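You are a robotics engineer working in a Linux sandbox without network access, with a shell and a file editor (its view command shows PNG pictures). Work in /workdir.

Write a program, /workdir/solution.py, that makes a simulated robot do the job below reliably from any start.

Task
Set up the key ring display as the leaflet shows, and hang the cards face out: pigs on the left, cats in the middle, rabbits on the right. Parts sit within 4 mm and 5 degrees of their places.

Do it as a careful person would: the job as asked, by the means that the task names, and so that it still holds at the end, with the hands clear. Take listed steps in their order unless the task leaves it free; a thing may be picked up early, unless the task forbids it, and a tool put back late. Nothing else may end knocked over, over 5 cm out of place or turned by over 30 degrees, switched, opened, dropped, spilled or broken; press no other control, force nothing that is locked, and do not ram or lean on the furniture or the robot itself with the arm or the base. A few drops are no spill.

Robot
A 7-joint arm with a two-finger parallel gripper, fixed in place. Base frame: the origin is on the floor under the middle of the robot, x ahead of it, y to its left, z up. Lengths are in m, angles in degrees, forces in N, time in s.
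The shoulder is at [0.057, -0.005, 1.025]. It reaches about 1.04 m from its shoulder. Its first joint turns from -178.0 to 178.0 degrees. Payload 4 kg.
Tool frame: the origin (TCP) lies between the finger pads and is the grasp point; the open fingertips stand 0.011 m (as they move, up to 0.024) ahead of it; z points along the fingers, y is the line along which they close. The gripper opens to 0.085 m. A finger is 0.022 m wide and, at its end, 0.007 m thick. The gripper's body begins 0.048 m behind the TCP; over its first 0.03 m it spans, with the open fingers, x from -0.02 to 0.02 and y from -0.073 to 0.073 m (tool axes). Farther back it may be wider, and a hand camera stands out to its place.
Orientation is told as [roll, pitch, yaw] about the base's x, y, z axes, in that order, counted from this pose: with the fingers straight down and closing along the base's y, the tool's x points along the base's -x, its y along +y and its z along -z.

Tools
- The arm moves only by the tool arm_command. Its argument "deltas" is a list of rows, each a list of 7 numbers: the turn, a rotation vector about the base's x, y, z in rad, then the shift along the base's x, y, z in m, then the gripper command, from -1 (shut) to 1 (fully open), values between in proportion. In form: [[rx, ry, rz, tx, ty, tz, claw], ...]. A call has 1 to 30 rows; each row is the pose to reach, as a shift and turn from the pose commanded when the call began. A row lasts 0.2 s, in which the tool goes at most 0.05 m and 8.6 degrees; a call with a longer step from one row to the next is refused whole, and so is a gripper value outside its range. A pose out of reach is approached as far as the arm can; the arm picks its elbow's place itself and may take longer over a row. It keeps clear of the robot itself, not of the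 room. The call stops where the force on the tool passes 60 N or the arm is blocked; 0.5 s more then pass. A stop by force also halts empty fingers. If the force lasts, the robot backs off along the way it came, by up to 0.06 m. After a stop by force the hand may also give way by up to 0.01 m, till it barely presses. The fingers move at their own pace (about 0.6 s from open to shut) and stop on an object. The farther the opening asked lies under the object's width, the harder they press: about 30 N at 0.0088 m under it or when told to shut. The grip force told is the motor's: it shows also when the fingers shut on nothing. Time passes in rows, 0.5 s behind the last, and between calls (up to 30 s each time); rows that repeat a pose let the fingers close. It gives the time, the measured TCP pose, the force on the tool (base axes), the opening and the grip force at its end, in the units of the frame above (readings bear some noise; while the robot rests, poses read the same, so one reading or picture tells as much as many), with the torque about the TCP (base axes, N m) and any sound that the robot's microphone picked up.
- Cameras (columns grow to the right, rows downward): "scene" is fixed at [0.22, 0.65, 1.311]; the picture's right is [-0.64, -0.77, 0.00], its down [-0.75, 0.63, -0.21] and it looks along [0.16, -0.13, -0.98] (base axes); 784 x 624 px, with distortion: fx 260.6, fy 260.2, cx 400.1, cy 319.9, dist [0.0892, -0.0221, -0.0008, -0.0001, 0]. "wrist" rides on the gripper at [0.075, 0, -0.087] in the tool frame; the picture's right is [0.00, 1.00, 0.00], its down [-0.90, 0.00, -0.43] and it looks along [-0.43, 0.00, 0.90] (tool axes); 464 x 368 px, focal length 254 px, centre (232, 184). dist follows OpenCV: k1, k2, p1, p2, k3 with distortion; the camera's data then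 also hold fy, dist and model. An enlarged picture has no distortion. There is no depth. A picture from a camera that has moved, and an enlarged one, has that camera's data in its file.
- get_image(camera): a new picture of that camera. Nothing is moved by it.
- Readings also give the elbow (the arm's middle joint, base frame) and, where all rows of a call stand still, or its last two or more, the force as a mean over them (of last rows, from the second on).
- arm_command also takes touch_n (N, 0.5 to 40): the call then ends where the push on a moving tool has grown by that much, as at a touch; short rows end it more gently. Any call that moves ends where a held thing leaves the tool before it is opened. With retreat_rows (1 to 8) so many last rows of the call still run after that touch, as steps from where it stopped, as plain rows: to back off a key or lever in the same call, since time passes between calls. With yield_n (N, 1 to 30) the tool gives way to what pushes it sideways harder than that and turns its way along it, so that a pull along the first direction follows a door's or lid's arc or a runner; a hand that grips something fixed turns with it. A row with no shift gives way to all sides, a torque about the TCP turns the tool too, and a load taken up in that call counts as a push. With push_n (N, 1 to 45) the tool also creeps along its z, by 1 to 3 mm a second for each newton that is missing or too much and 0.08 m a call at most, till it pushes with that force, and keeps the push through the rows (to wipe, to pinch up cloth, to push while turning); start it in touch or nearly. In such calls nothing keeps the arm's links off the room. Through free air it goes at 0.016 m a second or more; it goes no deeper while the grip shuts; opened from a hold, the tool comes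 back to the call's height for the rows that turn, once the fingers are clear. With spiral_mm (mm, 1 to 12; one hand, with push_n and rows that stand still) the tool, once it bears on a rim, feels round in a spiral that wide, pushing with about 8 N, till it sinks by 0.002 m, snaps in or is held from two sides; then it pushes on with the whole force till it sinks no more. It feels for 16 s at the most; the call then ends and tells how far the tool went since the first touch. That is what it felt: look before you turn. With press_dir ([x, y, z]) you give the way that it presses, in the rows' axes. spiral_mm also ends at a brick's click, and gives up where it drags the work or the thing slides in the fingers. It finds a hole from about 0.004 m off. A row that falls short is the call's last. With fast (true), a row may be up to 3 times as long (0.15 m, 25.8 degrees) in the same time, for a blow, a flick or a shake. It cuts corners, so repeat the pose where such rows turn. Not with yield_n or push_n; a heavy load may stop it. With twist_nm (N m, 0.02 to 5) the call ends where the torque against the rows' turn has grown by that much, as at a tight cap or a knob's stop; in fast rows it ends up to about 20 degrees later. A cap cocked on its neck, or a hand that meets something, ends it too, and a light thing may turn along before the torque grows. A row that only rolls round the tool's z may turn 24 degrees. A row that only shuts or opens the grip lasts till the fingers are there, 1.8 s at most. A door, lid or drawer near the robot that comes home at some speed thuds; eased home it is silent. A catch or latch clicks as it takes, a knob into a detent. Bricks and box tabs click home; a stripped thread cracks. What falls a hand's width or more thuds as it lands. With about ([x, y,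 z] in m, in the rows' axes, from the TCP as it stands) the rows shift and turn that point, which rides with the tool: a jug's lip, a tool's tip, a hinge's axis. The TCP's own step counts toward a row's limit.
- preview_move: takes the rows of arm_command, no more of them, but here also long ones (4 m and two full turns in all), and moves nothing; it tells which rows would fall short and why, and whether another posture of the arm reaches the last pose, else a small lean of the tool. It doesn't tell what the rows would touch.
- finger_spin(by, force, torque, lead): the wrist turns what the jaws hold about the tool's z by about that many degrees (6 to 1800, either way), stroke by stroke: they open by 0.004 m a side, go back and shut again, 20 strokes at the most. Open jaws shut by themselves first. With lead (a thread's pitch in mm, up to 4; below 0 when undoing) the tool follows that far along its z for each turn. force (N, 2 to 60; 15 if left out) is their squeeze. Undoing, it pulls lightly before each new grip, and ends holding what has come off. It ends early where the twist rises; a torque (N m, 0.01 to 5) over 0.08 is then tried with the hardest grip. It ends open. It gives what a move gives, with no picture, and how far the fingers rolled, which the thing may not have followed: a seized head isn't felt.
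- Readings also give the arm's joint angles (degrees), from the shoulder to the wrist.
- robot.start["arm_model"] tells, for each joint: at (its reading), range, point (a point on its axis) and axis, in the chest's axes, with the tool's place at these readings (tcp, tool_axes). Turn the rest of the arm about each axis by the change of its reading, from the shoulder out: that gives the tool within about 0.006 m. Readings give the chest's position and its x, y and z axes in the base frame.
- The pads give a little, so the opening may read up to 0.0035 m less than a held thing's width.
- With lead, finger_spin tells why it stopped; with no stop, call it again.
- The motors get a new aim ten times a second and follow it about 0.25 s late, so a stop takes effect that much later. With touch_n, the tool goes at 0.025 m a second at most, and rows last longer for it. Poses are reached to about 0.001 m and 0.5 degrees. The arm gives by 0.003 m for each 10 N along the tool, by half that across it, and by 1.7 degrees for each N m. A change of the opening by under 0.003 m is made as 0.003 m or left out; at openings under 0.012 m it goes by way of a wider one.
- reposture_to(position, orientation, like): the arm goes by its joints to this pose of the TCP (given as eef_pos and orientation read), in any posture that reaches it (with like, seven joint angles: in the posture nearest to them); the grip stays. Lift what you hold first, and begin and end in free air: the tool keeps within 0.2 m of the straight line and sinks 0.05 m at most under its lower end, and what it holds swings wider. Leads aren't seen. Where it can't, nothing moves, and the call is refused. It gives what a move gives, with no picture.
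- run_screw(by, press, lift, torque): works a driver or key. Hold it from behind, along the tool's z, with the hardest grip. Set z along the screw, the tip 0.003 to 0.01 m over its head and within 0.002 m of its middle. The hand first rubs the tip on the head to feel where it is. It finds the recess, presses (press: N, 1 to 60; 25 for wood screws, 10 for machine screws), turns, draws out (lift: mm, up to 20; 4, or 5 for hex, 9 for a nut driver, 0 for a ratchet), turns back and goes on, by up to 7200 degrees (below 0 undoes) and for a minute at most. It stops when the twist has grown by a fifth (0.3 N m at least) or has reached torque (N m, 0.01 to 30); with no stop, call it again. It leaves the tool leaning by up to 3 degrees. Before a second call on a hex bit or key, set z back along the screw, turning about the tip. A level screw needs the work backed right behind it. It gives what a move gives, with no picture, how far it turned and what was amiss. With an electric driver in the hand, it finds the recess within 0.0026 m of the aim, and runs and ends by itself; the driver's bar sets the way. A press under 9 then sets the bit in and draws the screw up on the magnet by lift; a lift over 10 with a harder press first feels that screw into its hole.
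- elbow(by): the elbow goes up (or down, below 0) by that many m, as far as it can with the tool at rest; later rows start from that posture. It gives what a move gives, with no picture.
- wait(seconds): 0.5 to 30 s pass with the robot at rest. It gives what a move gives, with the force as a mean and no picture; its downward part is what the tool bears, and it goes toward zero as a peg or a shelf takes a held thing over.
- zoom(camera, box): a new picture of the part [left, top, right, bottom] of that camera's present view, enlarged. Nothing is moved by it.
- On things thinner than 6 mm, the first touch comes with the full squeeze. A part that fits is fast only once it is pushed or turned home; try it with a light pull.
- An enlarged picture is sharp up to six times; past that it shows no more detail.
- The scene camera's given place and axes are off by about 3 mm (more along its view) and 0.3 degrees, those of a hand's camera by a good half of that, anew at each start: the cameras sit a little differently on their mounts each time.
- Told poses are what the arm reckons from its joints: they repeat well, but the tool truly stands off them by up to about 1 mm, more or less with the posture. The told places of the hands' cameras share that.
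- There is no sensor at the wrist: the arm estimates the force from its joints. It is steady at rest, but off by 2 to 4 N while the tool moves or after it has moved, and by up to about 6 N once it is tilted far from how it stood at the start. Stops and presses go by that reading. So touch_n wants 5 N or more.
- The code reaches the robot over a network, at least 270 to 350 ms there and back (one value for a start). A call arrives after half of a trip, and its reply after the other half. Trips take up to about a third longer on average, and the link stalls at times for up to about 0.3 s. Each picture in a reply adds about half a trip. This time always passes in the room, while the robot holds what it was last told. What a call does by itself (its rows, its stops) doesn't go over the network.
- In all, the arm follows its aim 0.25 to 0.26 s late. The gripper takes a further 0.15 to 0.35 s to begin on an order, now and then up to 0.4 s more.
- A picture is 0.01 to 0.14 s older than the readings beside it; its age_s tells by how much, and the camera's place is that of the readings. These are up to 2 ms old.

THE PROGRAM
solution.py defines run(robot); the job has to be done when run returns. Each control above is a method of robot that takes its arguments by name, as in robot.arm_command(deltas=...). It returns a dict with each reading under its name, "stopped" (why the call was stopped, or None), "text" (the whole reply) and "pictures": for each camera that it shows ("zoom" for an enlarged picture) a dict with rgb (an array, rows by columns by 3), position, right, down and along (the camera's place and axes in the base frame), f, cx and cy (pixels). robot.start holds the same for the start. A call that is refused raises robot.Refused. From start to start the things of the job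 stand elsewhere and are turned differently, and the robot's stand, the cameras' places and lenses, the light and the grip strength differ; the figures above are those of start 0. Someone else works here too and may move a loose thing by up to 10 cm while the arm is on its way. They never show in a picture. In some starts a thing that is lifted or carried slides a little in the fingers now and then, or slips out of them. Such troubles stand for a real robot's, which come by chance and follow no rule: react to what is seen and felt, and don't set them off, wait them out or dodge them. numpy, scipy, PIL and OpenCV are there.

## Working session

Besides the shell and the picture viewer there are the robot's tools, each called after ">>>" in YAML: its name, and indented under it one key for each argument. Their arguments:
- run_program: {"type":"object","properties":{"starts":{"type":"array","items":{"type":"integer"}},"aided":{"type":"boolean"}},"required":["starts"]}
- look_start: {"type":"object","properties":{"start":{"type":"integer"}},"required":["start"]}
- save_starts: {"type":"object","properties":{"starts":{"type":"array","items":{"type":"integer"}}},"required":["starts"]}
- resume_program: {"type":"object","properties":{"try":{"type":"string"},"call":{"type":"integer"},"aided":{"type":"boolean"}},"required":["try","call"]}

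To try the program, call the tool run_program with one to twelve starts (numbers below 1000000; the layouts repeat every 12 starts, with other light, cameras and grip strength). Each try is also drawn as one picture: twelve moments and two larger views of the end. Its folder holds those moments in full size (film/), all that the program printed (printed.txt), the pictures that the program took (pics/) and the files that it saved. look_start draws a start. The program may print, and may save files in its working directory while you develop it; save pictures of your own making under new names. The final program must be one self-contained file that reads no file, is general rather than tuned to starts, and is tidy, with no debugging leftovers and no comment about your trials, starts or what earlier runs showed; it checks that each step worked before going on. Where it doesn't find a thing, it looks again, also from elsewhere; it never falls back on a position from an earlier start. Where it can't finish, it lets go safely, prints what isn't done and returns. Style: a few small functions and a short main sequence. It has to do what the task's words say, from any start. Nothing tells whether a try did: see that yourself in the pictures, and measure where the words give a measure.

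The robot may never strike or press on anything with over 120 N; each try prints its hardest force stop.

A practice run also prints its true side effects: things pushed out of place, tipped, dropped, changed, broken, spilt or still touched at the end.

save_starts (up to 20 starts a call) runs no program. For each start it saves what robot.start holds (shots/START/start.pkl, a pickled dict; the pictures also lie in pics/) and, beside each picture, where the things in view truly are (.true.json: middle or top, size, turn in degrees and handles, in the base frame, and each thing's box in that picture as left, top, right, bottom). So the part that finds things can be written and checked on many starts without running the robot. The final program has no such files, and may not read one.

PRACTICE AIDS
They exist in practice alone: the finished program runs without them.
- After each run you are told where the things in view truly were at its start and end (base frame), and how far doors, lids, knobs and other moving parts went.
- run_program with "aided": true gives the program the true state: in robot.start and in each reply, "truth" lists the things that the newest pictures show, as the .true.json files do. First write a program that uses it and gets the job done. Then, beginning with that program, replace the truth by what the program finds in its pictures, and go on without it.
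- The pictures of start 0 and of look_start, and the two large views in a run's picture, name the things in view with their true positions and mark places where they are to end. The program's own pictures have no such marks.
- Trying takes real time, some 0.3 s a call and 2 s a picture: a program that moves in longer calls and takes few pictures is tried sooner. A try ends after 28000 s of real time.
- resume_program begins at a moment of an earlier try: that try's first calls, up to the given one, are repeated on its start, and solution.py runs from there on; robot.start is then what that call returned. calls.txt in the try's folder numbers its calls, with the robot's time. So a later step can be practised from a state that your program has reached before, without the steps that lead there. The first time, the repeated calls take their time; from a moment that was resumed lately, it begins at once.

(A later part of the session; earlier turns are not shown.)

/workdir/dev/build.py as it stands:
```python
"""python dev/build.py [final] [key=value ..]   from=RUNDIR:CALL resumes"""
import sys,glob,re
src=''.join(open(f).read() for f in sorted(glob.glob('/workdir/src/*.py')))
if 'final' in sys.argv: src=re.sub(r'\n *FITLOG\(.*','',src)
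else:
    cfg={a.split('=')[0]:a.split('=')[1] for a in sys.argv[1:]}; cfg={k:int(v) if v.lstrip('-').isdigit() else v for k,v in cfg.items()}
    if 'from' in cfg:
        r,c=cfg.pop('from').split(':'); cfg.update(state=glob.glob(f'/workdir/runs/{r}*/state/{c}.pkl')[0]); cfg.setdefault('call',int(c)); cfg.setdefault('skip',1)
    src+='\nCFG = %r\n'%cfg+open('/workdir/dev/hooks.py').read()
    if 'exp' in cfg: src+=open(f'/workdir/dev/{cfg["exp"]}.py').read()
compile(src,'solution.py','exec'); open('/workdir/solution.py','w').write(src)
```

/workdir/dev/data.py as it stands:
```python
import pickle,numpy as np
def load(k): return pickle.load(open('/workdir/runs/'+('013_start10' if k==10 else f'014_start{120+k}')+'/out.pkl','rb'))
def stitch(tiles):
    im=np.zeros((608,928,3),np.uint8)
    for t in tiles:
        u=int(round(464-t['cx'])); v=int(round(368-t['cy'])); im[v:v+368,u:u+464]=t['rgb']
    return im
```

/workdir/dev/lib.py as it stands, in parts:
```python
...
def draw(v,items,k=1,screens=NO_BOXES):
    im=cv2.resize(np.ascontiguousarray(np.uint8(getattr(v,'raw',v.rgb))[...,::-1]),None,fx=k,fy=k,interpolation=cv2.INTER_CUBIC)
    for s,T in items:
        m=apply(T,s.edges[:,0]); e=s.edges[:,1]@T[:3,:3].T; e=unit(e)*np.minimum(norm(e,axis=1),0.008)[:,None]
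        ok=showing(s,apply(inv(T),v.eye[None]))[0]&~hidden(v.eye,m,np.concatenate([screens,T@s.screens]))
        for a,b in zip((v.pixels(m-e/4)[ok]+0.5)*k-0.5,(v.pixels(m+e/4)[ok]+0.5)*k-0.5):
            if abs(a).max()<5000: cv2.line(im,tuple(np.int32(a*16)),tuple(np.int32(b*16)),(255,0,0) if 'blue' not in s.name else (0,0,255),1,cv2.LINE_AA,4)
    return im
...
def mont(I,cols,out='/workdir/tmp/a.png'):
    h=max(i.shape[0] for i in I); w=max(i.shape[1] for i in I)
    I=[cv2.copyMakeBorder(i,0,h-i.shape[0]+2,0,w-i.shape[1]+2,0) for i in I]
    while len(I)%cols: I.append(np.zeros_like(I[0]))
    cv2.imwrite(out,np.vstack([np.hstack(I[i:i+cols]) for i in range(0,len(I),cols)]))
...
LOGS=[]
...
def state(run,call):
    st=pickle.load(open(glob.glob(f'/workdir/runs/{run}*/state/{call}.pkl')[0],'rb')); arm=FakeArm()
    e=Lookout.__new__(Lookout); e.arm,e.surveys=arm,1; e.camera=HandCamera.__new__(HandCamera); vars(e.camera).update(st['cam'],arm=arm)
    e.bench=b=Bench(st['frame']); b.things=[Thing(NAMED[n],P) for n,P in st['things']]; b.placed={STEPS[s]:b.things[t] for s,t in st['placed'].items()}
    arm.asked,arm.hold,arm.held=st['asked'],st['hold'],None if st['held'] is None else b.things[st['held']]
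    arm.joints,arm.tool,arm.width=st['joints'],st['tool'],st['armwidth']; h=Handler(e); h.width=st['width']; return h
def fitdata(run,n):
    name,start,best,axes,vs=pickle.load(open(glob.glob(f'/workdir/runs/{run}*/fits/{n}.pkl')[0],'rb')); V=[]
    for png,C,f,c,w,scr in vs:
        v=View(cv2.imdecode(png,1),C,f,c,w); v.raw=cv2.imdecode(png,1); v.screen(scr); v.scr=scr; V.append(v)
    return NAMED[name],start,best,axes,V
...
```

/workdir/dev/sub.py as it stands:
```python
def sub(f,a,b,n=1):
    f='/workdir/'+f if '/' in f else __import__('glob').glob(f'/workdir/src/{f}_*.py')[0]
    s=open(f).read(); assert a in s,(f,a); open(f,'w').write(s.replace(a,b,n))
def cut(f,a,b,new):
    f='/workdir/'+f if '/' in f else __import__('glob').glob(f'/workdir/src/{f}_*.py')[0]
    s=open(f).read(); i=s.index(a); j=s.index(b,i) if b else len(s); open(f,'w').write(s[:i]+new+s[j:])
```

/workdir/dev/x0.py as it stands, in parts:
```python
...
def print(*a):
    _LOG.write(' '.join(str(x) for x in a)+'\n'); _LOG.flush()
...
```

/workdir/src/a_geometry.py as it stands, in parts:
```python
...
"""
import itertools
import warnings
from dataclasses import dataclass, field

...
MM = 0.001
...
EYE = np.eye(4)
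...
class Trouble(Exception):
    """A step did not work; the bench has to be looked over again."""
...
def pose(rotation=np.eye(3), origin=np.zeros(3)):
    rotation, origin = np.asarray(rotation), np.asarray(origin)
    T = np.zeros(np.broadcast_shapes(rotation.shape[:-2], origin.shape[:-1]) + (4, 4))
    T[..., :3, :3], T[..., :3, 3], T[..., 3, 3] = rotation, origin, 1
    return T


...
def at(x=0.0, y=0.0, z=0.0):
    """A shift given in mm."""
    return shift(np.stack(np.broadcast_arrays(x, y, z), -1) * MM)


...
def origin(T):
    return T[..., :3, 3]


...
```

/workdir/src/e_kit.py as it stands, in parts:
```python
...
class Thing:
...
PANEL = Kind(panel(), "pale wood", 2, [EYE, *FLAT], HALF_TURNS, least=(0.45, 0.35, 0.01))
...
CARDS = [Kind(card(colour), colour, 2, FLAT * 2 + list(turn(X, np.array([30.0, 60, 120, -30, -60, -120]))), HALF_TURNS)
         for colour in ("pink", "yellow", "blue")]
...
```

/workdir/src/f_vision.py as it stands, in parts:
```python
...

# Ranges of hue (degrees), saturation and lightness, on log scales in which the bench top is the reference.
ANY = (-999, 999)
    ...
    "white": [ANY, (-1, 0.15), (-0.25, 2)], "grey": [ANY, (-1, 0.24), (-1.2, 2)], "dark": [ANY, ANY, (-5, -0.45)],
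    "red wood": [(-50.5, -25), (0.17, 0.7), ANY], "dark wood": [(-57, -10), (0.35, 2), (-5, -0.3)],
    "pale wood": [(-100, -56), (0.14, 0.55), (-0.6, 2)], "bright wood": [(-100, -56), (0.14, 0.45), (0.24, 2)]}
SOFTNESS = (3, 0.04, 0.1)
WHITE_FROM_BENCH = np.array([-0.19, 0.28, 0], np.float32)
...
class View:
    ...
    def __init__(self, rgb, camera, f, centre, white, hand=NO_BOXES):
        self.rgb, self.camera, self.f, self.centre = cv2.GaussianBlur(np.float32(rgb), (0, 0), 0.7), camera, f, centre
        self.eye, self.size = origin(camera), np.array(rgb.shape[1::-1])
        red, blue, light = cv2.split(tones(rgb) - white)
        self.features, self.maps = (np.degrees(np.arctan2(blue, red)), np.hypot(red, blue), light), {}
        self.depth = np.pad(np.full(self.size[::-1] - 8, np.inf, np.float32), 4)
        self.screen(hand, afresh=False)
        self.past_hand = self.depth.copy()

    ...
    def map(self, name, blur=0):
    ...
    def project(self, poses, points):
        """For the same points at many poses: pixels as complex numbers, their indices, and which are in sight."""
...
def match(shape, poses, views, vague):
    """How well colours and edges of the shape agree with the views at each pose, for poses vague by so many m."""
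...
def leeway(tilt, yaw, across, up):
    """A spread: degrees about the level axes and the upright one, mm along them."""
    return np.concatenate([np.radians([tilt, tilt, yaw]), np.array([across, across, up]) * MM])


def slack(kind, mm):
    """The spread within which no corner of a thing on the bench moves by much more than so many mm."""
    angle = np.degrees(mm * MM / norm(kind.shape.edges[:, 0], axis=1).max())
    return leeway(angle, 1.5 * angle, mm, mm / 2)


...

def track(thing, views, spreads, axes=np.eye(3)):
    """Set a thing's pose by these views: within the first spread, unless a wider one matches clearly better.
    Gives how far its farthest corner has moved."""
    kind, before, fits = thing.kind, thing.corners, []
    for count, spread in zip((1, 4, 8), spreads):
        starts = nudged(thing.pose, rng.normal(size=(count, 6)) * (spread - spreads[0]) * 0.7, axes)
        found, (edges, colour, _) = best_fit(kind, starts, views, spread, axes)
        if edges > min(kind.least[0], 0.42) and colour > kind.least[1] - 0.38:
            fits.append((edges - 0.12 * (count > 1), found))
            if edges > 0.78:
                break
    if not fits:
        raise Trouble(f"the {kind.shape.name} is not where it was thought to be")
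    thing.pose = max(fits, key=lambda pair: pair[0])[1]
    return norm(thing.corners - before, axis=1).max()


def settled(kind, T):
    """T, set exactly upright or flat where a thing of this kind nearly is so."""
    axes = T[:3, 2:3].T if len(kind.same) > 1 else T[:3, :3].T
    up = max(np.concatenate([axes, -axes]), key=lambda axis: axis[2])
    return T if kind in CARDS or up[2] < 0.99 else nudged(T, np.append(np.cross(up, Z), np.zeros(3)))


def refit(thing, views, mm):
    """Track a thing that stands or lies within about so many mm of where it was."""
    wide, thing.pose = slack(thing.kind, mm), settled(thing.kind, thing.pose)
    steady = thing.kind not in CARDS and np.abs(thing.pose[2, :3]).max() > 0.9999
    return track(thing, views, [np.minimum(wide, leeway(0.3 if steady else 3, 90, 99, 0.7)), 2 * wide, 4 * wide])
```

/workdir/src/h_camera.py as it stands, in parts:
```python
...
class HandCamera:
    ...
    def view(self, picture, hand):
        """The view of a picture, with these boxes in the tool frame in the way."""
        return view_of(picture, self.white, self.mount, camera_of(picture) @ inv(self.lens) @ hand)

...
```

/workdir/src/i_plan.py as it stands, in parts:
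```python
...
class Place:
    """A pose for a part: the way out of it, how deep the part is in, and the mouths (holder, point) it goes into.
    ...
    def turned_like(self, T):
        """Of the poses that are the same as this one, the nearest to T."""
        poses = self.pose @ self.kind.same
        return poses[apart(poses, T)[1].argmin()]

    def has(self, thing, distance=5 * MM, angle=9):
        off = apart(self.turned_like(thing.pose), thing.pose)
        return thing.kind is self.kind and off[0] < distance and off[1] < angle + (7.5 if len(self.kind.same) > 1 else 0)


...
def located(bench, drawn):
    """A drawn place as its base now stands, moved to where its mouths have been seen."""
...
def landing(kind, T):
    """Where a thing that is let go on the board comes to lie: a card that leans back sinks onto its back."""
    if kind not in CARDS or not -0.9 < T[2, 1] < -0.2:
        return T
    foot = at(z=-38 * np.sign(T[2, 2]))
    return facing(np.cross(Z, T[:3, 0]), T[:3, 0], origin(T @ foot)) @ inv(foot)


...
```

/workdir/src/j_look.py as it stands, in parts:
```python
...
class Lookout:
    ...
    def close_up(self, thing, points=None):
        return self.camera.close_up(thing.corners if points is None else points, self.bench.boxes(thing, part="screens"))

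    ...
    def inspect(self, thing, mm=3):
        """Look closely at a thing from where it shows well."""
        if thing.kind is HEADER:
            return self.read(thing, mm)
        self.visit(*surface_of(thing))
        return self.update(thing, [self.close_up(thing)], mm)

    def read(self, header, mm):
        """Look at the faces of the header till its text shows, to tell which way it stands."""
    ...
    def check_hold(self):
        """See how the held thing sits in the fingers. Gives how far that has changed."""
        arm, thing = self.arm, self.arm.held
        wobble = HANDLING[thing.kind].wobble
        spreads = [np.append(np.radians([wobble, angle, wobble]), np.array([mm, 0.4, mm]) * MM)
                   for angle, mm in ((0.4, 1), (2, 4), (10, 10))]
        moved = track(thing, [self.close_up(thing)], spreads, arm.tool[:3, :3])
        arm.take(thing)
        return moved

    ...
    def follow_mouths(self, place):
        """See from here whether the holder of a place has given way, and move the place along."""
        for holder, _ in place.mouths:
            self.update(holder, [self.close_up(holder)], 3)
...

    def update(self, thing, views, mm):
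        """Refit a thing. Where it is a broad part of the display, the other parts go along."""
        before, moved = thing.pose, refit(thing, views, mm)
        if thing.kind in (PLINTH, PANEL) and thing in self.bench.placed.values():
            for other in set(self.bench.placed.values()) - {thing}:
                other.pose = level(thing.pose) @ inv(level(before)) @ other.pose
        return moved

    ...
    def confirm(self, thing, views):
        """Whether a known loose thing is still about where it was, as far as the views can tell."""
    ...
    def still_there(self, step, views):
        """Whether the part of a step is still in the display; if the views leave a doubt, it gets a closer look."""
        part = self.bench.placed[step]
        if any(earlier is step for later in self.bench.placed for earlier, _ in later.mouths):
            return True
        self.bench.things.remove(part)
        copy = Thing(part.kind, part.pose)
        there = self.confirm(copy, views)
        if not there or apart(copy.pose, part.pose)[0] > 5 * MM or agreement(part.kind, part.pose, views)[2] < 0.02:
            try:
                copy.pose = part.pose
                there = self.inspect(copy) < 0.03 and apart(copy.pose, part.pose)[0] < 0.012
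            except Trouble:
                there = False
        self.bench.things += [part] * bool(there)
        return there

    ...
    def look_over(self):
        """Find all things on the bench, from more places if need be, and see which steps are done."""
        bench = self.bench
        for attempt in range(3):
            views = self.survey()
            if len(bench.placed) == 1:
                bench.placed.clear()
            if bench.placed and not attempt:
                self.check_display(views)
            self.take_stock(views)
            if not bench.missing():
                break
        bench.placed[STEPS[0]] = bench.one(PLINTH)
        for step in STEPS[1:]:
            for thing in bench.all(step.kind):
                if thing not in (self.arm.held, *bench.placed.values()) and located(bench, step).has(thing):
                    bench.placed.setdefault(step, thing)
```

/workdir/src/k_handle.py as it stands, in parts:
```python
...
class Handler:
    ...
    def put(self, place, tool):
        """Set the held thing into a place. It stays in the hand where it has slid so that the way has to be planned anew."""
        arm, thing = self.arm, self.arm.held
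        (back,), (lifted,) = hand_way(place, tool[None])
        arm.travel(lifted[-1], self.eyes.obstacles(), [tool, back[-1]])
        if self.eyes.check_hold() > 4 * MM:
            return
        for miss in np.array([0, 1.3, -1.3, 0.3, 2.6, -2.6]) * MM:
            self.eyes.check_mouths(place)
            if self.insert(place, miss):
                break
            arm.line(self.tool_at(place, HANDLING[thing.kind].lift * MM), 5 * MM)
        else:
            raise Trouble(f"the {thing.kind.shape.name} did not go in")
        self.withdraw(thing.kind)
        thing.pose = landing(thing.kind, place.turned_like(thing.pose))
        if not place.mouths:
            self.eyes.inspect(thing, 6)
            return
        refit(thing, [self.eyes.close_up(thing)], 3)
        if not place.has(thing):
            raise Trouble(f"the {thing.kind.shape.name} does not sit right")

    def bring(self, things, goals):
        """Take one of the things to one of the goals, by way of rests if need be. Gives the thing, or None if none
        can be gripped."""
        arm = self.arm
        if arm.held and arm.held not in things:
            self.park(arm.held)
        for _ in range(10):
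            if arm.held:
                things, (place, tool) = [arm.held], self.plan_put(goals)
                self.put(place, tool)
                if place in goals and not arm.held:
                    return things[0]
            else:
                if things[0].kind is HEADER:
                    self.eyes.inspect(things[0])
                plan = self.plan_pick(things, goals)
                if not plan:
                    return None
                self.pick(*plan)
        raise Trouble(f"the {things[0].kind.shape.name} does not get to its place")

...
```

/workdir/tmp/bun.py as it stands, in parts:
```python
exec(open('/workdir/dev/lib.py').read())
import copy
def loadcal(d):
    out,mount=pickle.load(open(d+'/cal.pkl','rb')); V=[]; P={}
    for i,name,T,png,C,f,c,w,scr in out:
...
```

```bash
cd /workdir; cat runs/033_start5/log.txt | cut -c1-170
```

```text
548 0s carry_out step14 peg
548 2s pick peg[317 -62 32] x[1 0 0] z[0 0 1] grip8@[1 0 16] z[0.5 0 -0.9] x[-0.9 0 -0.5] 
553 9s fit#1 peg [0.87 0.77] [-0.1 -0.1 -1] [1.3 1.6 -0.2] ERR [0.4 1.4 0.3]
555 10s fit#2 peg [0.8 0.78] [0 0 0.1] [-0.1 0.2 -0.1] ERR [0.2 1.5 0.2]
558 13s grasp -> True w8.1 g27
560 15s fit#3 peg [0.82 0.75] [-1.3 -0.1 0.8] [-0.2 0.3 0.3] ERR [-0.3 1.4 -0.4]
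560 15s put step14 peg[-68 81 188] x[1 0 0] z[0 -1 0.2] 
565 24s fit#4 peg [0.82 0.42] [0.1 0 0] [-0.6 0.4 -0.6] ERR [-2.3 -1.5 -0.1]
569 29s fit#5 panel [0.73 0.84] [-0.3 -0.2 0] [0.1 -2.3 -2.5] ERR [-2.1 -0.1 -1.6]
569 29s fit#6 panel [0.75 0.96] [-0.3 -3.9 -1.3] [1.8 -3.8 -1.3] ERR [-1.5 0 -0.8]
569 30s fit#7 panel [0.74 0.96] [-2.4 -0.3 -3.8] [-1.2 -6.8 -1.4] ERR [-1.5 -0.2 -0.8]
571 31s fit#8 peg [0.83 0.55] [0 -0.1 0.1] [0 0.4 0.5] ERR [-2.5 -1 0.1]
575 35s fit#9 panel [0.89 0.8] [0.1 0.1 0.4] [-0.1 0 0.3] ERR [-2.1 -0.1 -1.4]
576 38s arm_command 8 F [-2.5 -2.2 4.3] w8.1 
577 39s fit#10 panel [0.93 0.87] [-0.2 0.2 -0.3] [2.9 2.9 0.4] ERR [-2.9 0.5 -1]
578 42s arm_command 5 F [-2.9 -3.7 4.8] w8.1 
579 43s fit#11 panel [0.85 0.79] [-0.6 0.5 -0.1] [0.5 0.6 1] ERR [-3 -0.2 0.1]
579 43s insert 0.0 -> True left -1.7 
582 47s fit#12 peg [0.82 0.56] [-1.2 1.4 3.7] [-9.5 -10.6 -0.4] ERR [-2.1 -8.8 0.4]
582 47s TROUBLE Trouble('the peg does not sit right') ['carry_out', 'bring', 'put']
582 47s END t 1100.1
```

```bash
cd /workdir; export OMP_NUM_THREADS=1; cat > tmp/t.py <<'E'
exec(open('/workdir/dev/lib.py').read())
I=[]
for run,n in (('033',12),('032',12),('032',23),('029',40),('029',43),('029',46)):
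    kind,start,best,axes,V=fitdata(run,n)
    for v in V[-1:]:
        I.append(cv2.resize(np.hstack([v.raw[...,::-1],draw(v,[(kind.shape,best)],1,v.scr)]),None,fx=0.75,fy=0.75))
mont(I,2)
E
python tmp/t.py; cat src/d_shapes.py
```

```text
# ---------------------------------------------------------------- shapes

class Shape:
    """What a thing looks like and the room it takes, built up from pieces given in mm."""

    def __init__(self, name, grain):
        self.name, self.grain = name, grain * MM
        self.edges = np.zeros((0, 4, 3))    # middle, extent, normals of the faces on its two sides
        self.rounded = np.zeros(0, bool)    # such an edge shows only on the outline
        self.spots = np.zeros((0, 2, 3))    # middle, normal times area
        self.colours = np.zeros(0, "U12")
        self.boxes = self.screens = NO_BOXES

    def edge(self, first, last, left, right, rounded=False, weight=1):
        count = int(np.ceil(norm(last - first) / self.grain))
        step = (last - first) / count
        rows = [[first + (i + 0.5) * step, weight * step, left, right] for i in range(count)]
        self.edges, self.rounded = np.concatenate([self.edges, rows]), np.append(self.rounded, [rounded] * count)

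    def paint(self, middles, areas, colour):
        self.spots = np.concatenate([self.spots, np.stack(np.broadcast_arrays(middles, areas), 1)])
        self.colours = np.append(self.colours, [colour] * len(middles))

    def face(self, middle, u, v, colour, weight=1):
        """Paint the rectangle middle +- u +- v, which faces along u x v."""
        counts = [int(np.ceil(norm(side) / self.grain)) for side in (u, v)]
        grid = np.array(list(itertools.product(*[(2 * np.arange(n) + 1) / n - 1 for n in counts])))
        self.paint(middle + grid @ np.array([u, v]), 4 * weight * np.cross(u, v) / len(grid), colour)

    def solid(self, *boxes, screen=True):
        self.boxes = np.concatenate([self.boxes, boxes])
        return self.screened(*boxes) if screen else self

    def screened(self, *boxes):
        self.screens = np.concatenate([self.screens, boxes])
        return self

    def bare(self, region):
        """Take the paint off within a box."""
        kept = np.abs(apply(inv(region), self.spots[:, 0])).max(1) > 1
        self.spots, self.colours = self.spots[kept], self.colours[kept]
        return self

    def block(self, body, colour, ends=1):
        """A box, whose short edges count ends times."""
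        middle, sides = origin(body), body[:3, :3].T
        for u, v, w in (np.roll(sides, k, 0) for k in range(3)):
            for s, t in itertools.product((-1, 1), repeat=2):
                self.edge(middle + s * v + t * w - u, middle + s * v + t * w + u, unit(s * v), unit(t * w),
                          weight=ends if norm(u) < 0.016 else 1)
            for s in (-1, 1):
                self.face(middle + s * w, s * u, v, colour)
        return self.solid(body)

    def line(self, points, normal, weight=1):
        points = np.array(points) * MM
        for first, last in zip(points, points[1:]):
            self.edge(first, last, normal, normal, weight=weight)
        return self

    def mark(self, place, width, height, colour=None, round=False, weight=1):
        """An outline in the xy plane of place, such as a label or the rim of a hole, and the colour within it."""
        angles = np.radians(np.arange(0, 361, 22.5) if round else np.arange(45, 406, 90))
        rim = np.stack([width * np.cos(angles), height * np.sin(angles), 0 * angles], 1) * (0.51 if round else 0.7071)
        self.line(apply(place, rim * MM) / MM, place[:3, 2], weight)
        if colour:
            self.bare(place @ box(width, height, 1))
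            half = MM * (0.35 if round else 0.5)
            self.face(origin(place), place[:3, 0] * width * half, place[:3, 1] * height * half, colour, weight)
        return self

    def turned(self, profile, colour, rounded=False):
        """A body turned about z; its profile lists radius and height from the bottom up."""
        profile = np.array(profile) * MM
        slopes = unit(np.diff(profile, axis=0))[:, ::-1] * [1, -1]

        def around(point, degrees):
            return np.array([point[0] * np.cos(np.radians(degrees)), point[0] * np.sin(np.radians(degrees)), point[1]])

        for angle, (i, slope) in itertools.product(range(0, 360, 20), enumerate(slopes)):
            low, high = profile[i], profile[i + 1]
            self.edge(around(low, angle), around(high, angle), around(slope, angle - 10), around(slope, angle + 10), True)
            if i:
                self.edge(around(low, angle - 10), around(low, angle + 10), around(slopes[i - 1], angle),
                          around(slope, angle), rounded, 1 if rounded else 2)
            if angle % 60 == 0:
                count = int(np.ceil(norm(high - low) / self.grain / 2))
                middles = [around(low + (high - low) * (k + 0.5) / count, angle + 20 * k) for k in range(count)]
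                area = norm(high - low) * (low[0] + high[0]) * np.pi / 6 / count
                self.paint(np.array(middles), area * np.array([around(slope, angle + 20 * k) for k in range(count)]), colour)
        return self


def joined(*pieces):
    """One shape out of (shape, pose) pairs."""
    whole = Shape(pieces[0][0].name, 0)
    for shape, T in pieces:
        for name in ("edges", "spots"):
            rows = getattr(shape, name) @ T[:3, :3].T
            rows[:, 0] += origin(T)
            setattr(whole, name, np.concatenate([getattr(whole, name), rows]))
        whole.rounded, whole.colours = np.append(whole.rounded, shape.rounded), np.append(whole.colours, shape.colours)
        whole.boxes = np.concatenate([whole.boxes, T @ shape.boxes])
        whole.screens = np.concatenate([whole.screens, T @ shape.screens])
    return whole
```

View /workdir/tmp/a.png

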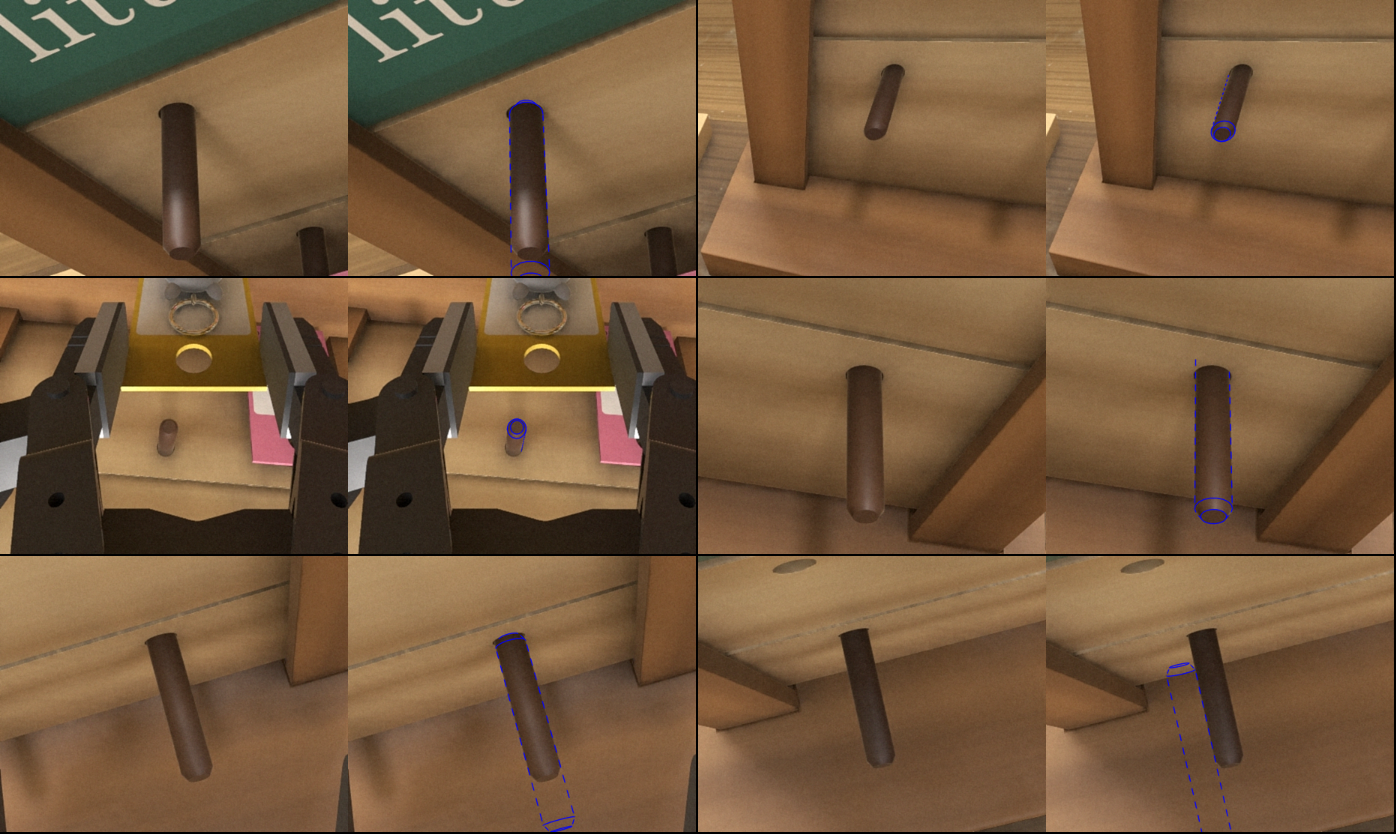

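```bash
cd /workdir; export OMP_NUM_THREADS=1 OPENBLAS_NUM_THREADS=1; cat > tmp/e.py <<'E'
exec(open('/workdir/dev/sub.py').read())
sub('a','import itertools\n','import copy\nimport itertools\n')
sub('a','import dataclass, field','import dataclass, field, replace')
sub('f','def track(thing, views, spreads, axes=np.eye(3)):','def track(thing, kind, views, spreads, axes=np.eye(3)):')
sub('f','kind, before, fits = thing.kind, thing.corners, []','before, fits = thing.corners, []')
cut('f','def refit(',None,'''def in_sight(thing, views):
    """The thing's kind without what other things hide of it, so that no fit gains by drawing it out of its place."""
    shape = copy.copy(thing.kind.shape)
    edges, spots = (np.any([view.project(thing.pose[None], rows[:, 0])[2][0] for view in views], 0)
                    for rows in (shape.edges, shape.spots))
    if not (edges.any() and (shape.colours[spots] == thing.kind.colour).any()):
        raise Trouble(f"the {shape.name} is hidden")
    shape.edges, shape.rounded = shape.edges[edges], shape.rounded[edges]
    shape.spots, shape.colours = shape.spots[spots], shape.colours[spots]
    return replace(thing.kind, shape=shape)


def refit(thing, views, mm):
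    """Track a thing that stands or lies within about so many mm of where it was."""
    wide, thing.pose = slack(thing.kind, mm), settled(thing.kind, thing.pose)
    steady = thing.kind not in CARDS and np.abs(thing.pose[2, :3]).max() > 0.9999
    close = np.minimum(wide, leeway(0.3, 90, 99, 0.7) if steady else leeway(3, 90, 99, 99))
    return track(thing, in_sight(thing, views), views, [close, 2 * wide, 4 * wide])

''')
sub('j','track(thing, [self.close_up(thing)], spreads','track(thing, thing.kind, [self.close_up(thing)], spreads')
sub('j','copy = Thing(part.kind, part.pose)','double = Thing(part.kind, part.pose)')
s=open('/workdir/src/j_look.py').read().replace('confirm(copy,','confirm(double,').replace('copy.pose','double.pose').replace('inspect(copy)','inspect(double)'); open('/workdir/src/j_look.py','w').write(s)
E
python tmp/e.py; cat > tmp/rf.py <<'E'
exec(open('/workdir/dev/lib.py').read())
import re
FR=state('030',434).bench.frame[:3,:3]
def vec(s): return np.array(s.split(),float)
for run in sys.argv[2:]:
  prev=None; L=open(glob.glob(f'/workdir/runs/{run}*/log.txt')[0]).read().split('\n')
  for l in L:
    m=re.match(r'(\d+) \d+s fit#(\d+) ([a-z ]+) \[([^\]]*)\] \[([^\]]*)\] \[([^\]]*)\] ERR \[([^\]]*)\]',l)
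    if not m or m[1]==prev or sys.argv[1] not in m[3]: 
        if m: prev=m[1]
        continue
    prev=m[1]; kind,start,best,axes,V=fitdata(run,int(m[2]))
    if not np.allclose(axes,np.eye(3)): continue
    mid=lambda T: origin(T @ (at(y=-6.3) if kind in CARDS else EYE))
    truth=mid(best)-FR@vec(m[7])*MM; out=[]
    for i in range(2):
        th=Thing(kind,start); LOGS.clear()
        try: refit(th,V,1.5 if len(V)>1 else 3); out.append(((mid(th.pose)-truth)@FR/MM).round(1))
        except Trouble as e: out.append(e)
    print(run,m[2],m[3],len(V),'start',((mid(start)-truth)@FR/MM).round(1),'old',vec(m[7]),m[4],'new',*out,LOGS[0][1][:2] if LOGS else '')
E
python tmp/rf.py peg 029 032 033
```

```text
029 1 peg 1 start [ 0.2 -0.9  0.5] old [1.4 1.2 0.1] 0.88 0.74 new [1.4 1.2 0.1] [1.4 1.2 0.1] [0.88 0.74]
029 2 peg 2 start [1.4 1.2 0.1] old [ 0.6  0.6 -0.2] 0.81 0.8 new [ 0.1  0.1 -0.5] [-0.  -0.1  0.3] [0.73 0.81]
029 12 peg 1 start [-1.7  1.8 -0.1] old [-0.9 -3.  -0.2] 0.7 0.37 new [-0.9 -1.7 -0.4] [-0.6 -1.2 -0. ] [0.64 0.35]
029 15 peg 1 start [ 0.6 -0.4  0.4] old [0.3 0.6 0.3] 0.79 0.97 new [-0.3  0.   0.5] [0.5 0.8 0.2] [0.78 0.98]
029 16 peg 2 start [0.3 0.6 0.3] old [-0.1  0.2  0.6] 0.84 0.85 new [0.1 0.4 0.3] [-0.1  0.2  0.6] [0.84 0.87]
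029 24 peg 1 start [-1.5  1.8  0.1] old [-0.6 -1.   0. ] 0.85 0.57 new [-0.7 -1.  -0.3] [-0.5 -0.4  0. ] [0.66 0.51]
029 25 peg 1 start [ 0.3 -0.8  0.4] old [-0.5 -2.9  0.8] 0.74 0.94 new [-0.5 -2.9  0.8] [-0.5 -2.9  0.8] [0.75 0.94]
029 28 peg 2 start [-0.5 -2.9  0.8] old [-0.6 -2.5  0.9] 0.69 0.9 new [-0.5 -0.5 -0.9] [-0.5 -0.1 -0.6] [0.7 0.9]
029 40 peg 1 start [-3.   2.5 -0.3] old [-3.5 -1.2 -0.4] 0.82 0.9 new [-3.5 -1.2 -0.5] [-3.5 -1.2 -0.5] [0.85 0.9 ]
029 42 peg 1 start [-3.5 -1.2 -0.3] old [-3.  -8.7 -0.4] 0.64 0.73 new [-2.9 -0.3 -0.2] [-2.9 -2.  -0.3] [0.72 0.59]
029 45 peg 1 start [-2.8 -2.2  0.7] old [ 1.9 -9.4  0.7] 0.37 0.97 new [-28.7  -0.9   9.6] [ 4.6 -8.8  0.5] [0.43 1.  ]
029 48 peg 1 start [-1.8 -0.6 -0. ] old [-2.7 -1.  -0.1] 0.86 0.69 new [-2.7 -0.2 -0.3] [-2.7 -1.  -0.3] [0.86 0.69]
032 11 peg 2 start [-2.8 -2.2  0.7] old [-2.8 -1.1 -0.1] 0.56 0.74 new [-3.  -0.1  0. ] [-2.8 -2.2  0.3] [0.58 0.69]
032 23 peg 2 start [-1.9 -0.5 -0. ] old [-0.7 -0.9 -0.4] 0.79 0.69 new [-0.7 -0.9 -0.4] [-0.7 -0.9 -0.4] [0.78 0.79]
032 30 peg 2 start [-3.5 -1.2 -0.4] old [-2.5 -0.4 -1.3] 0.8 0.9 new [-2.5 -0.4 -1.4] [-2.5 -0.4 -1.4] [0.8 0.9]
033 1 peg 1 start [ 0.6 -0.6  0.5] old [0.4 1.4 0.3] 0.87 0.77 new [0.4 1.4 0.3] [0.4 1.4 0.3] [0.87 0.77]
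033 2 peg 2 start [0.5 1.4 0.3] old [0.2 1.5 0.2] 0.8 0.78 new [0.2 1.4 0.1] [0.2 1.4 0.1] [0.81 0.78]
033 12 peg 1 start [-2.6  5.4  0.8] old [-2.1 -8.8  0.4] 0.82 0.56 new [-1.   7.4  0.5] [-1.   7.1  0.4] [0.72 0.34]
```

```bash
cd /workdir; export OMP_NUM_THREADS=1; cat > tmp/t.py <<'E'
exec(open('/workdir/dev/lib.py').read())
I=[]
for run,n in (('029',45),('029',12),('029',25)):
    kind,start,best,axes,V=fitdata(run,n)
    for v in V[-1:]:
        I.append(cv2.resize(np.hstack([draw(v,[(kind.shape,start)],1,v.scr),cv2.cvtColor(np.uint8((v.map('dark wood')+0.6)*150),cv2.COLOR_GRAY2BGR),cv2.cvtColor(np.uint8(abs(v.map('edges'))*255),cv2.COLOR_GRAY2BGR)]),None,fx=0.7,fy=0.7))
        print(v.f, norm(v.eye-origin(start)))
mont(I,1)
E
python tmp/t.py
```

```text
1324.4 0.27218768157438755
1099.8 0.20428356244275556
1214.1 0.20797299156232021
```

View /workdir/tmp/a.png

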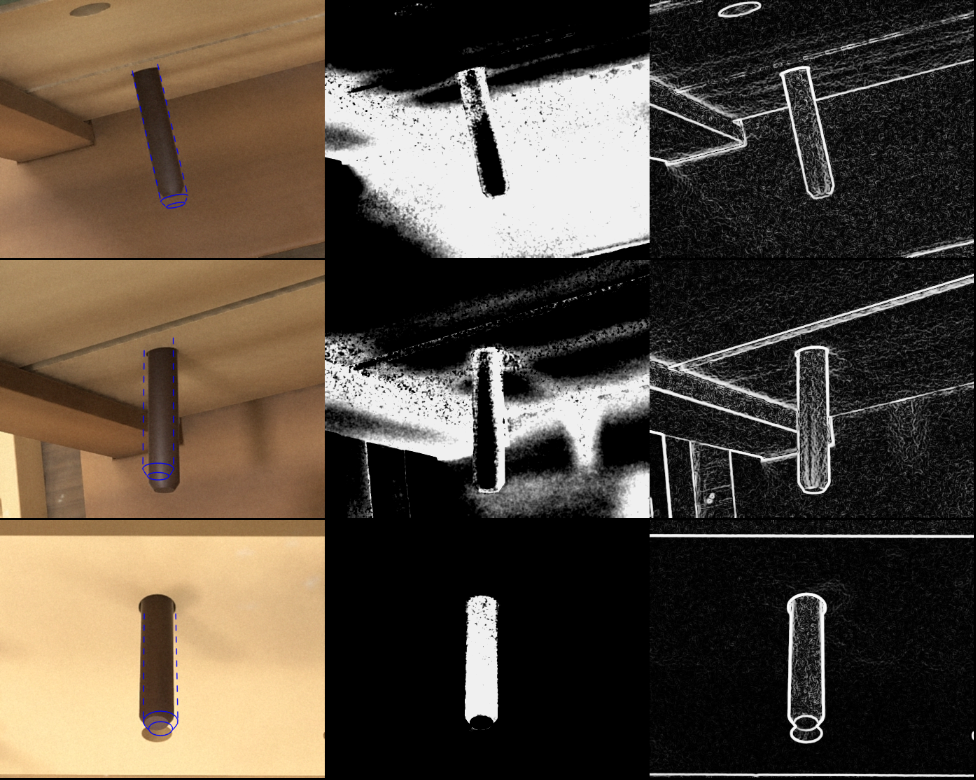

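```bash
cd /workdir; export OMP_NUM_THREADS=1 OPENBLAS_NUM_THREADS=1; cat > tmp/e.py <<'E'
exec(open('/workdir/dev/sub.py').read())
sub('f','''# Ranges of hue (degrees), saturation and lightness, on log scales in which the bench top is the reference.''','''# Ranges of hue (degrees), saturation and lightness, on log scales in which the bench top is the reference,
# and for thin things how much darker they are than what lies beside them.''')
sub('f','''"dark wood": [(-57, -10), (0.35, 2), (-5, -0.3)],''','''"dark wood": [(-62, 0), (0.15, 2), (-5, -0.2), (0.17, 9)],''')
sub('f','SOFTNESS = (3, 0.04, 0.1)','SOFTNESS = (3, 0.04, 0.1, 0.1)')
sub('f','''        self.features, self.maps = (np.degrees(np.arctan2(blue, red)), np.hypot(red, blue), light), {}''','''        darker = cv2.morphologyEx(light, cv2.MORPH_BLACKHAT, np.ones((int(0.04 * f) * 2 + 1,) * 2))
        self.features, self.maps = (np.degrees(np.arctan2(blue, red)), np.hypot(red, blue), light, darker), {}''')
E
python tmp/e.py; python tmp/rf.py peg 029 032 033; cat > tmp/t.py <<'E'
exec(open('/workdir/dev/lib.py').read())
I=[]
for run,n in (('029',45),('029',12),('029',25),('033',12),('033',3),('033',4),('033',8),('029',36),('032',11),('032',23)):
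    kind,start,best,axes,V=fitdata(run,n)
    for v in V[:1]:
        I.append(cv2.resize(np.hstack([draw(v,[(kind.shape,start)],1,v.scr),cv2.cvtColor(np.uint8((v.map('dark wood')+0.6)*150),cv2.COLOR_GRAY2BGR)]),None,fx=0.37,fy=0.37,interpolation=cv2.INTER_AREA))
mont(I,4)
E
python tmp/t.py
```

```text
029 1 peg 1 start [ 0.2 -0.9  0.5] old [1.4 1.2 0.1] 0.88 0.74 new [-1.3 -1.5  0.9] [-1.2 -1.4  0.9] [0.77 1.  ]
029 2 peg 2 start [1.4 1.2 0.1] old [ 0.6  0.6 -0.2] 0.81 0.8 new [ 0.1  0.1 -0.5] [ 0.1  0.1 -0.5] [0.82 0.92]
029 12 peg 1 start [-1.7  1.8 -0.1] old [-0.9 -3.  -0.2] 0.7 0.37 new [-0.9 -1.3 -0.4] [-1.  -1.  -0.8] [0.66 1.  ]
029 15 peg 1 start [ 0.6 -0.4  0.4] old [0.3 0.6 0.3] 0.79 0.97 new [-0.9 -0.6  0.6] [-0.3 -0.   0.5] [0.82 1.  ]
029 16 peg 2 start [0.3 0.6 0.3] old [-0.1  0.2  0.6] 0.84 0.85 new [-0.2  0.1  0.6] [-0.2  0.1  0.6] [0.83 1.  ]
029 24 peg 1 start [-1.5  1.8  0.1] old [-0.6 -1.   0. ] 0.85 0.57 new [-0.9 -0.4 -0.7] [-0.4 -0.5  0.2] [0.66 1.  ]
029 25 peg 1 start [ 0.3 -0.8  0.4] old [-0.5 -2.9  0.8] 0.74 0.94 new [-0.5 -2.9  0.8] [-0.5 -2.9  0.8] [0.75 1.  ]
029 28 peg 2 start [-0.5 -2.9  0.8] old [-0.6 -2.5  0.9] 0.69 0.9 new [-0.6 -2.2  1. ] [-0.6  0.1 -0.5] [0.87 1.  ]
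029 40 peg 1 start [-3.   2.5 -0.3] old [-3.5 -1.2 -0.4] 0.82 0.9 new [-3.5 -1.2 -0.5] [-3.5 -1.2 -0.5] [0.85 0.9 ]
029 42 peg 1 start [-3.5 -1.2 -0.3] old [-3.  -8.7 -0.4] 0.64 0.73 new [-2.8  0.6  0.2] [-2.9  0.7 -0.5] [0.67 1.  ]
029 45 peg 1 start [-2.8 -2.2  0.7] old [ 1.9 -9.4  0.7] 0.37 0.97 new [-3.   0.8  0.4] [-3.   1.1  0.5] [0.71 1.  ]
029 48 peg 1 start [-1.8 -0.6 -0. ] old [-2.7 -1.  -0.1] 0.86 0.69 new [-2.7 -0.2 -0.6] [-2.7 -0.  -1.3] [0.65 1.  ]
032 11 peg 2 start [-2.8 -2.2  0.7] old [-2.8 -1.1 -0.1] 0.56 0.74 new [-3.  -0.2 -0. ] [-2.8 -3.6  0.8] [0.57 0.82]
032 23 peg 2 start [-1.9 -0.5 -0. ] old [-0.7 -0.9 -0.4] 0.79 0.69 new [-0.7 -0.9 -0.4] [-0.7 -0.9 -0.5] [0.79 0.95]
032 30 peg 2 start [-3.5 -1.2 -0.4] old [-2.5 -0.4 -1.3] 0.8 0.9 new [-2.5 -0.4 -1.4] [-2.5 -0.4 -1.4] [0.8  0.97]
033 1 peg 1 start [ 0.6 -0.6  0.5] old [0.4 1.4 0.3] 0.87 0.77 new [0.4 1.5 0.4] [0.4 1.4 0.3] [0.87 0.88]
033 2 peg 2 start [0.5 1.4 0.3] old [0.2 1.5 0.2] 0.8 0.78 new [0.2 1.4 0.1] [0.2 1.4 0.1] [0.8  0.83]
033 12 peg 1 start [-2.6  5.4  0.8] old [-2.1 -8.8  0.4] 0.82 0.56 new [-1.7 -1.4  0.1] [-1.7 -1.4  0.1] [0.84 0.91]
```

View /workdir/tmp/a.png

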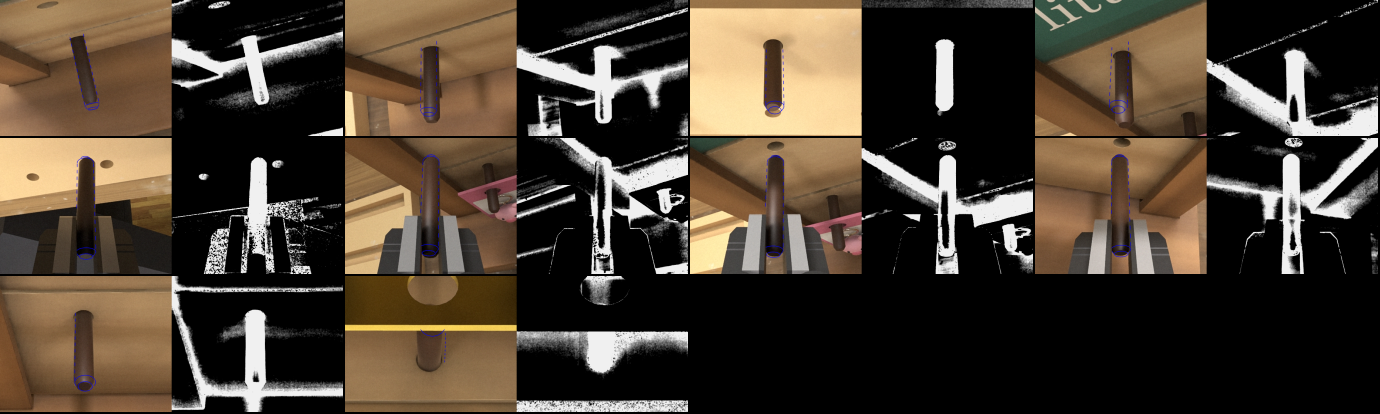

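```bash
cd /workdir; export OMP_NUM_THREADS=1 OPENBLAS_NUM_THREADS=1; cat > tmp/e.py <<'E'
exec(open('/workdir/dev/sub.py').read())
cut('k','''        thing.pose = landing(''','''    def bring(''','''        self.eyes.check_seat(thing, place)

''')
sub('j','''    def update(self''','''    def check_seat(self, thing, place):
        """See that a thing which has been let go at a place has stayed there."""
        thing.pose = landing(thing.kind, place.pose)
        if not place.mouths:
            self.inspect(thing, 6)
            return
        if place.mouths[0][0].kind is PANEL:
            self.follow_mouths(place)
            thing.pose = place.pose
        refit(thing, [self.close_up(thing)], 3)
        if not place.has(thing):
            raise Trouble(f"the {thing.kind.shape.name} does not sit right")

    def update(self''')
sub('j','''                    bench.placed.setdefault(step, thing)''','''                    bench.placed.setdefault(step, thing)
                    thing.pose = Place(thing.kind, thing.pose).turned_like(located(bench, step).pose)''')
E
python tmp/e.py; cat src/g_bench.py; python dev/build.py from=032:548 troubles=0
```

```text
# ---------------------------------------------------------------- finding things on the bench

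WORK_AREA = box(1070, (-215, 340), 2000)


def lowest(shape, poses):
    """The height of the lowest corner at each pose."""
    return apply(poses[..., None, :, :] @ shape.boxes, CORNERS)[..., 2].min((-1, -2))


def within(region, points):
    return (np.abs(apply(inv(region), points)) < 1).all(-1)


def all_boxes(things, part="boxes"):
    return np.concatenate([NO_BOXES] + [getattr(thing, part) for thing in things])


def best_few(poses, scores, count):
    """The best poses that differ from each other."""
    poses, kept = poses[np.argsort(-scores)], []
    while len(poses) and len(kept) < count:
        kept.append(poses[0])
        distance, angle = apart(poses, poses[0])
        poses = poses[(distance > 0.015) | (angle > 25)]
    return np.array(kept)


def patches(view, colour, join, wanted, count=800):
    """Rays through the patches of a colour, most of them near a patch's middle; gaps of join pixels are closed."""
    mask = cv2.morphologyEx(np.uint8(view.map(colour, 2) > 0.1), cv2.MORPH_CLOSE, np.ones((join, join)))
    _, labels, stats, middles = cv2.connectedComponentsWithStats(mask)
    rows, columns = np.nonzero(labels)
    pixels, labels = np.stack([columns, rows], 1), labels[rows, columns]
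    chance = wanted(view.rays(pixels)) / np.sqrt(stats[labels, cv2.CC_STAT_AREA])
    if not chance.any():
        return np.zeros((0, 3))
    drawn = rng.choice(len(pixels), count, p=chance / chance.sum())
    middles = middles[labels[drawn]]
    return view.rays(middles + (pixels[drawn] - middles) * rng.uniform(0, 1, (count, 1)) ** 2)


def frame_through(poses):
    """The frame of the board, from the poses of its holders."""
    seen, packed = origin(np.array(poses)), origin(np.array(list(PACKING.values())))
    twist = turn(Z, heading(seen[1:].mean(0) - seen[0]) - heading(packed[1:].mean(0) - packed[0]))
    return shift(seen.mean(0)) @ twist @ shift(-packed.mean(0))


class Bench:
    """What is known of the bench: the frame of the kit's board, and the things on and around it."""

    def __init__(self, frame):
        self.frame, self.things, self.placed = frame, [], {}

    def all(self, kind):
        return [thing for thing in self.things if thing.kind is kind]

    def one(self, kind):
        if not self.all(kind):
            raise Trouble(f"the {kind.shape.name} is not to be seen")
        return self.all(kind)[0]

    def boxes(self, *without, part="boxes"):
        return all_boxes([thing for thing in self.things if thing not in without], part)

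    def ground(self):
        return self.frame @ [BOARD, TABLE]

    def obstacles(self, *without):
        return np.concatenate([self.ground(), self.boxes(*without)])

    def homes(self, kind):
        """The poses in which a kind of part is packed."""
        if kind in LAID_OUT:
            return self.frame @ np.reshape(LAID_OUT[kind], (-1, 4, 4))
        holder, poses, _ = SLOTS[kind]
        return self.one(holder).pose @ poses @ (at(y=-3.3) @ turn(X, 6) if kind in CARDS else EYE)

    def floor(self):
        """The boxes that things can lie on."""
        return np.concatenate([self.ground(), all_boxes([thing for thing in self.things if thing.kind in (PLINTH, *PACKING)])])

    def holds(self, points):
        """Which points are on the part of the bench where things may lie."""
        return within(self.frame @ WORK_AREA, points) & ~within(self.one(LEAFLET).pose @ box(440, (0, 400), 1000), points)

    def guesses(self, kind, view):
        """Poses in which a thing would lie where the view shows its colour."""
        def reach(rays, height):
            return view.eye + rays * ((height - view.eye[2]) / rays[:, 2])[:, None]

        rays = np.concatenate([patches(view, kind.colour, join, lambda rays: self.holds(reach(rays, self.frame[2, 3])))
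                               for join in (7, 55)])
        poses = turn(Z, rng.uniform(0, 360, len(rays))) @ rng.choice(kind.lies, len(rays))
        if kind in CARDS and len(poses):
            poses = pose(spin(rng.normal(size=(len(rays), 3)) * 0.15)) @ poses
        heights = view.eye[2] + rays[:, 2] * np.minimum(entering(view.eye, rays, self.floor()), 2)
        poses[:, :3, 3] = reach(rays, heights - lowest(kind.shape, poses))
        return poses

    def search(self, kind, views):
        """Look all over the views for one more thing of a kind."""
        poses = self.homes(kind) if kind is LEAFLET else np.concatenate([self.guesses(kind, view) for view in views])
        if not len(poses):
            return None
        tilt = 12 if kind in CARDS else 2 if kind is FINIAL else 0.7
        poses = best_few(poses, match(kind.shape, poses, views, 4 * MM), 10)
        poses = best_few(*climb(kind.shape, poses, views, leeway(tilt, 10, 10, 4)), 8 // len(kind.alike) if kind in CARDS else 1)
        return fit(kind, products(poses, kind.alike), views, leeway(tilt / 2, 3, 3, 2))

    def missing(self):
        return [kind for kind in KINDS if len(self.all(kind)) < kind.count]

    def add(self, thing, views):
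        self.things.append(thing)
        for view in views:
            view.screen(thing.screens, afresh=False)
            for colour in {thing.kind.colour, "white"} if thing.kind in CARDS else {thing.kind.colour}:
                view.spend(colour, thing.boxes)

    def find(self, kind, starts, views, spread):
        """Add a thing of this kind at each of the starts where the views show one."""
        for start in starts[np.argsort(-match(kind.shape, starts, views, 2 * MM))]:
            if len(self.all(kind)) < kind.count and agreement(kind, start, views)[1] > 0.5 * kind.least[1]:
                found = fit(kind, [start] * 2, views, spread)
                if found is not None:
                    self.add(Thing(kind, settled(kind, found)), views)
```

>>> resume_program:
  try: "032_start5"
  call: 548
  aided: true

```text
start 5: the program ran to its end; ended at 1101 s after 35 calls; force stops 0; side effects: none; picture: runs/034_start5/film.png
truly, at the start (base frame, m): display plinth middle [0.286, 0.607, 0.764], turned -52.0 degrees; grooved post middle [-0.094, 0.618, 0.764], turned 43.0 degrees; grooved post middle [-0.048, 0.665, 0.764], turned 43.0 degrees; peg panel middle [0.081, 0.804, 0.797], turned -44.0 degrees; dark wooden peg middle [0.308, 0.316, 0.78], turned -44.0 degrees; pig key ring card middle [0.528, 0.421, 0.756], turned 28.0 degrees; dark wooden peg middle [0.348, 0.278, 0.78], turned -44.0 degrees; cat key ring card middle [0.549, 0.351, 0.761], turned -44.0 degrees; dark wooden peg middle [0.387, 0.24, 0.78], turned -44.0 degrees; rabbit key ring card middle [0.427, 0.428, 0.792], turned -44.0 degrees; peg panel middle [0.043, 0.765, 0.797], turned -44.0 degrees; dark wooden peg middle [0.27, 0.277, 0.78], turned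 -44.0 degrees; pig key ring card middle [0.596, 0.229, 0.744], turned 73.0 degrees; dark wooden peg middle [0.31, 0.239, 0.78], turned -44.0 degrees; cat key ring card middle [0.378, 0.378, 0.792], turned -44.0 degrees; dark wooden peg middle [0.35, 0.201, 0.78], turned -44.0 degrees
truly, at the end (base frame, m): display plinth middle [0.263, 0.567, 0.764], turned -45.0 degrees; grooved post middle [0.35, 0.499, 0.866], turned 135.0 degrees; grooved post middle [0.194, 0.654, 0.866], turned -45.0 degrees; peg panel middle [0.271, 0.577, 0.905], turned -45.0 degrees; dark wooden peg middle [0.308, 0.316, 0.78], turned -44.0 degrees; pig key ring card middle [0.528, 0.421, 0.756], turned 28.0 degrees; dark wooden peg middle [0.3, 0.519, 0.85], turned -43.0 degrees; cat key ring card middle [0.549, 0.351, 0.761], turned -44.0 degrees; dark wooden peg middle [0.213, 0.606, 0.935], turned -45.0 degrees; rabbit key ring card middle [0.292, 0.511, 0.821], turned -46.0 degrees; peg panel middle [0.271, 0.577, 0.821], turned -45.0 degrees; dark wooden peg middle [0.271, 0.277, 0.78], turned -44.0 degrees; pig key ring card middle [0.204, 0.597, 0.821], turned -44.0 degrees; dark wooden peg middle [0.256, 0.562, 0.85], turned -44.0 degrees; cat key ring card middle [0.249, 0.554, 0.821], turned -43.0 degrees; dark wooden peg middle [0.212, 0.606, 0.85], turned -45.0 degrees
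Trouble: the peg does not sit right
halt troubles
calls 583 real 55 troubles 1
```

```bash
cd /workdir; grep -v "fit#" runs/034_start5/log.txt | cut -c1-150
```

```text
548 0s carry_out step14 peg
548 2s pick peg[317 -62 32] x[1 0 0] z[0 0 1] grip8@[1 0 16] z[0.5 0 -0.9] x[-0.9 0 -0.5] 
558 14s grasp -> True w8.1 g27
560 18s put step14 peg[-68 81 188] x[1 0 0] z[0 -1 0.2] 
576 43s arm_command 9 F [-3.1 -4.3 4.4] w8.1 
578 48s arm_command 5 F [-3.9 -3.4 5.2] w8.1 
579 49s insert 0.0 -> True left -1.6 
583 55s TROUBLE Trouble('the peg does not sit right') ['carry_out', 'bring', 'put', 'check_seat']
583 55s END t 1100.2
```

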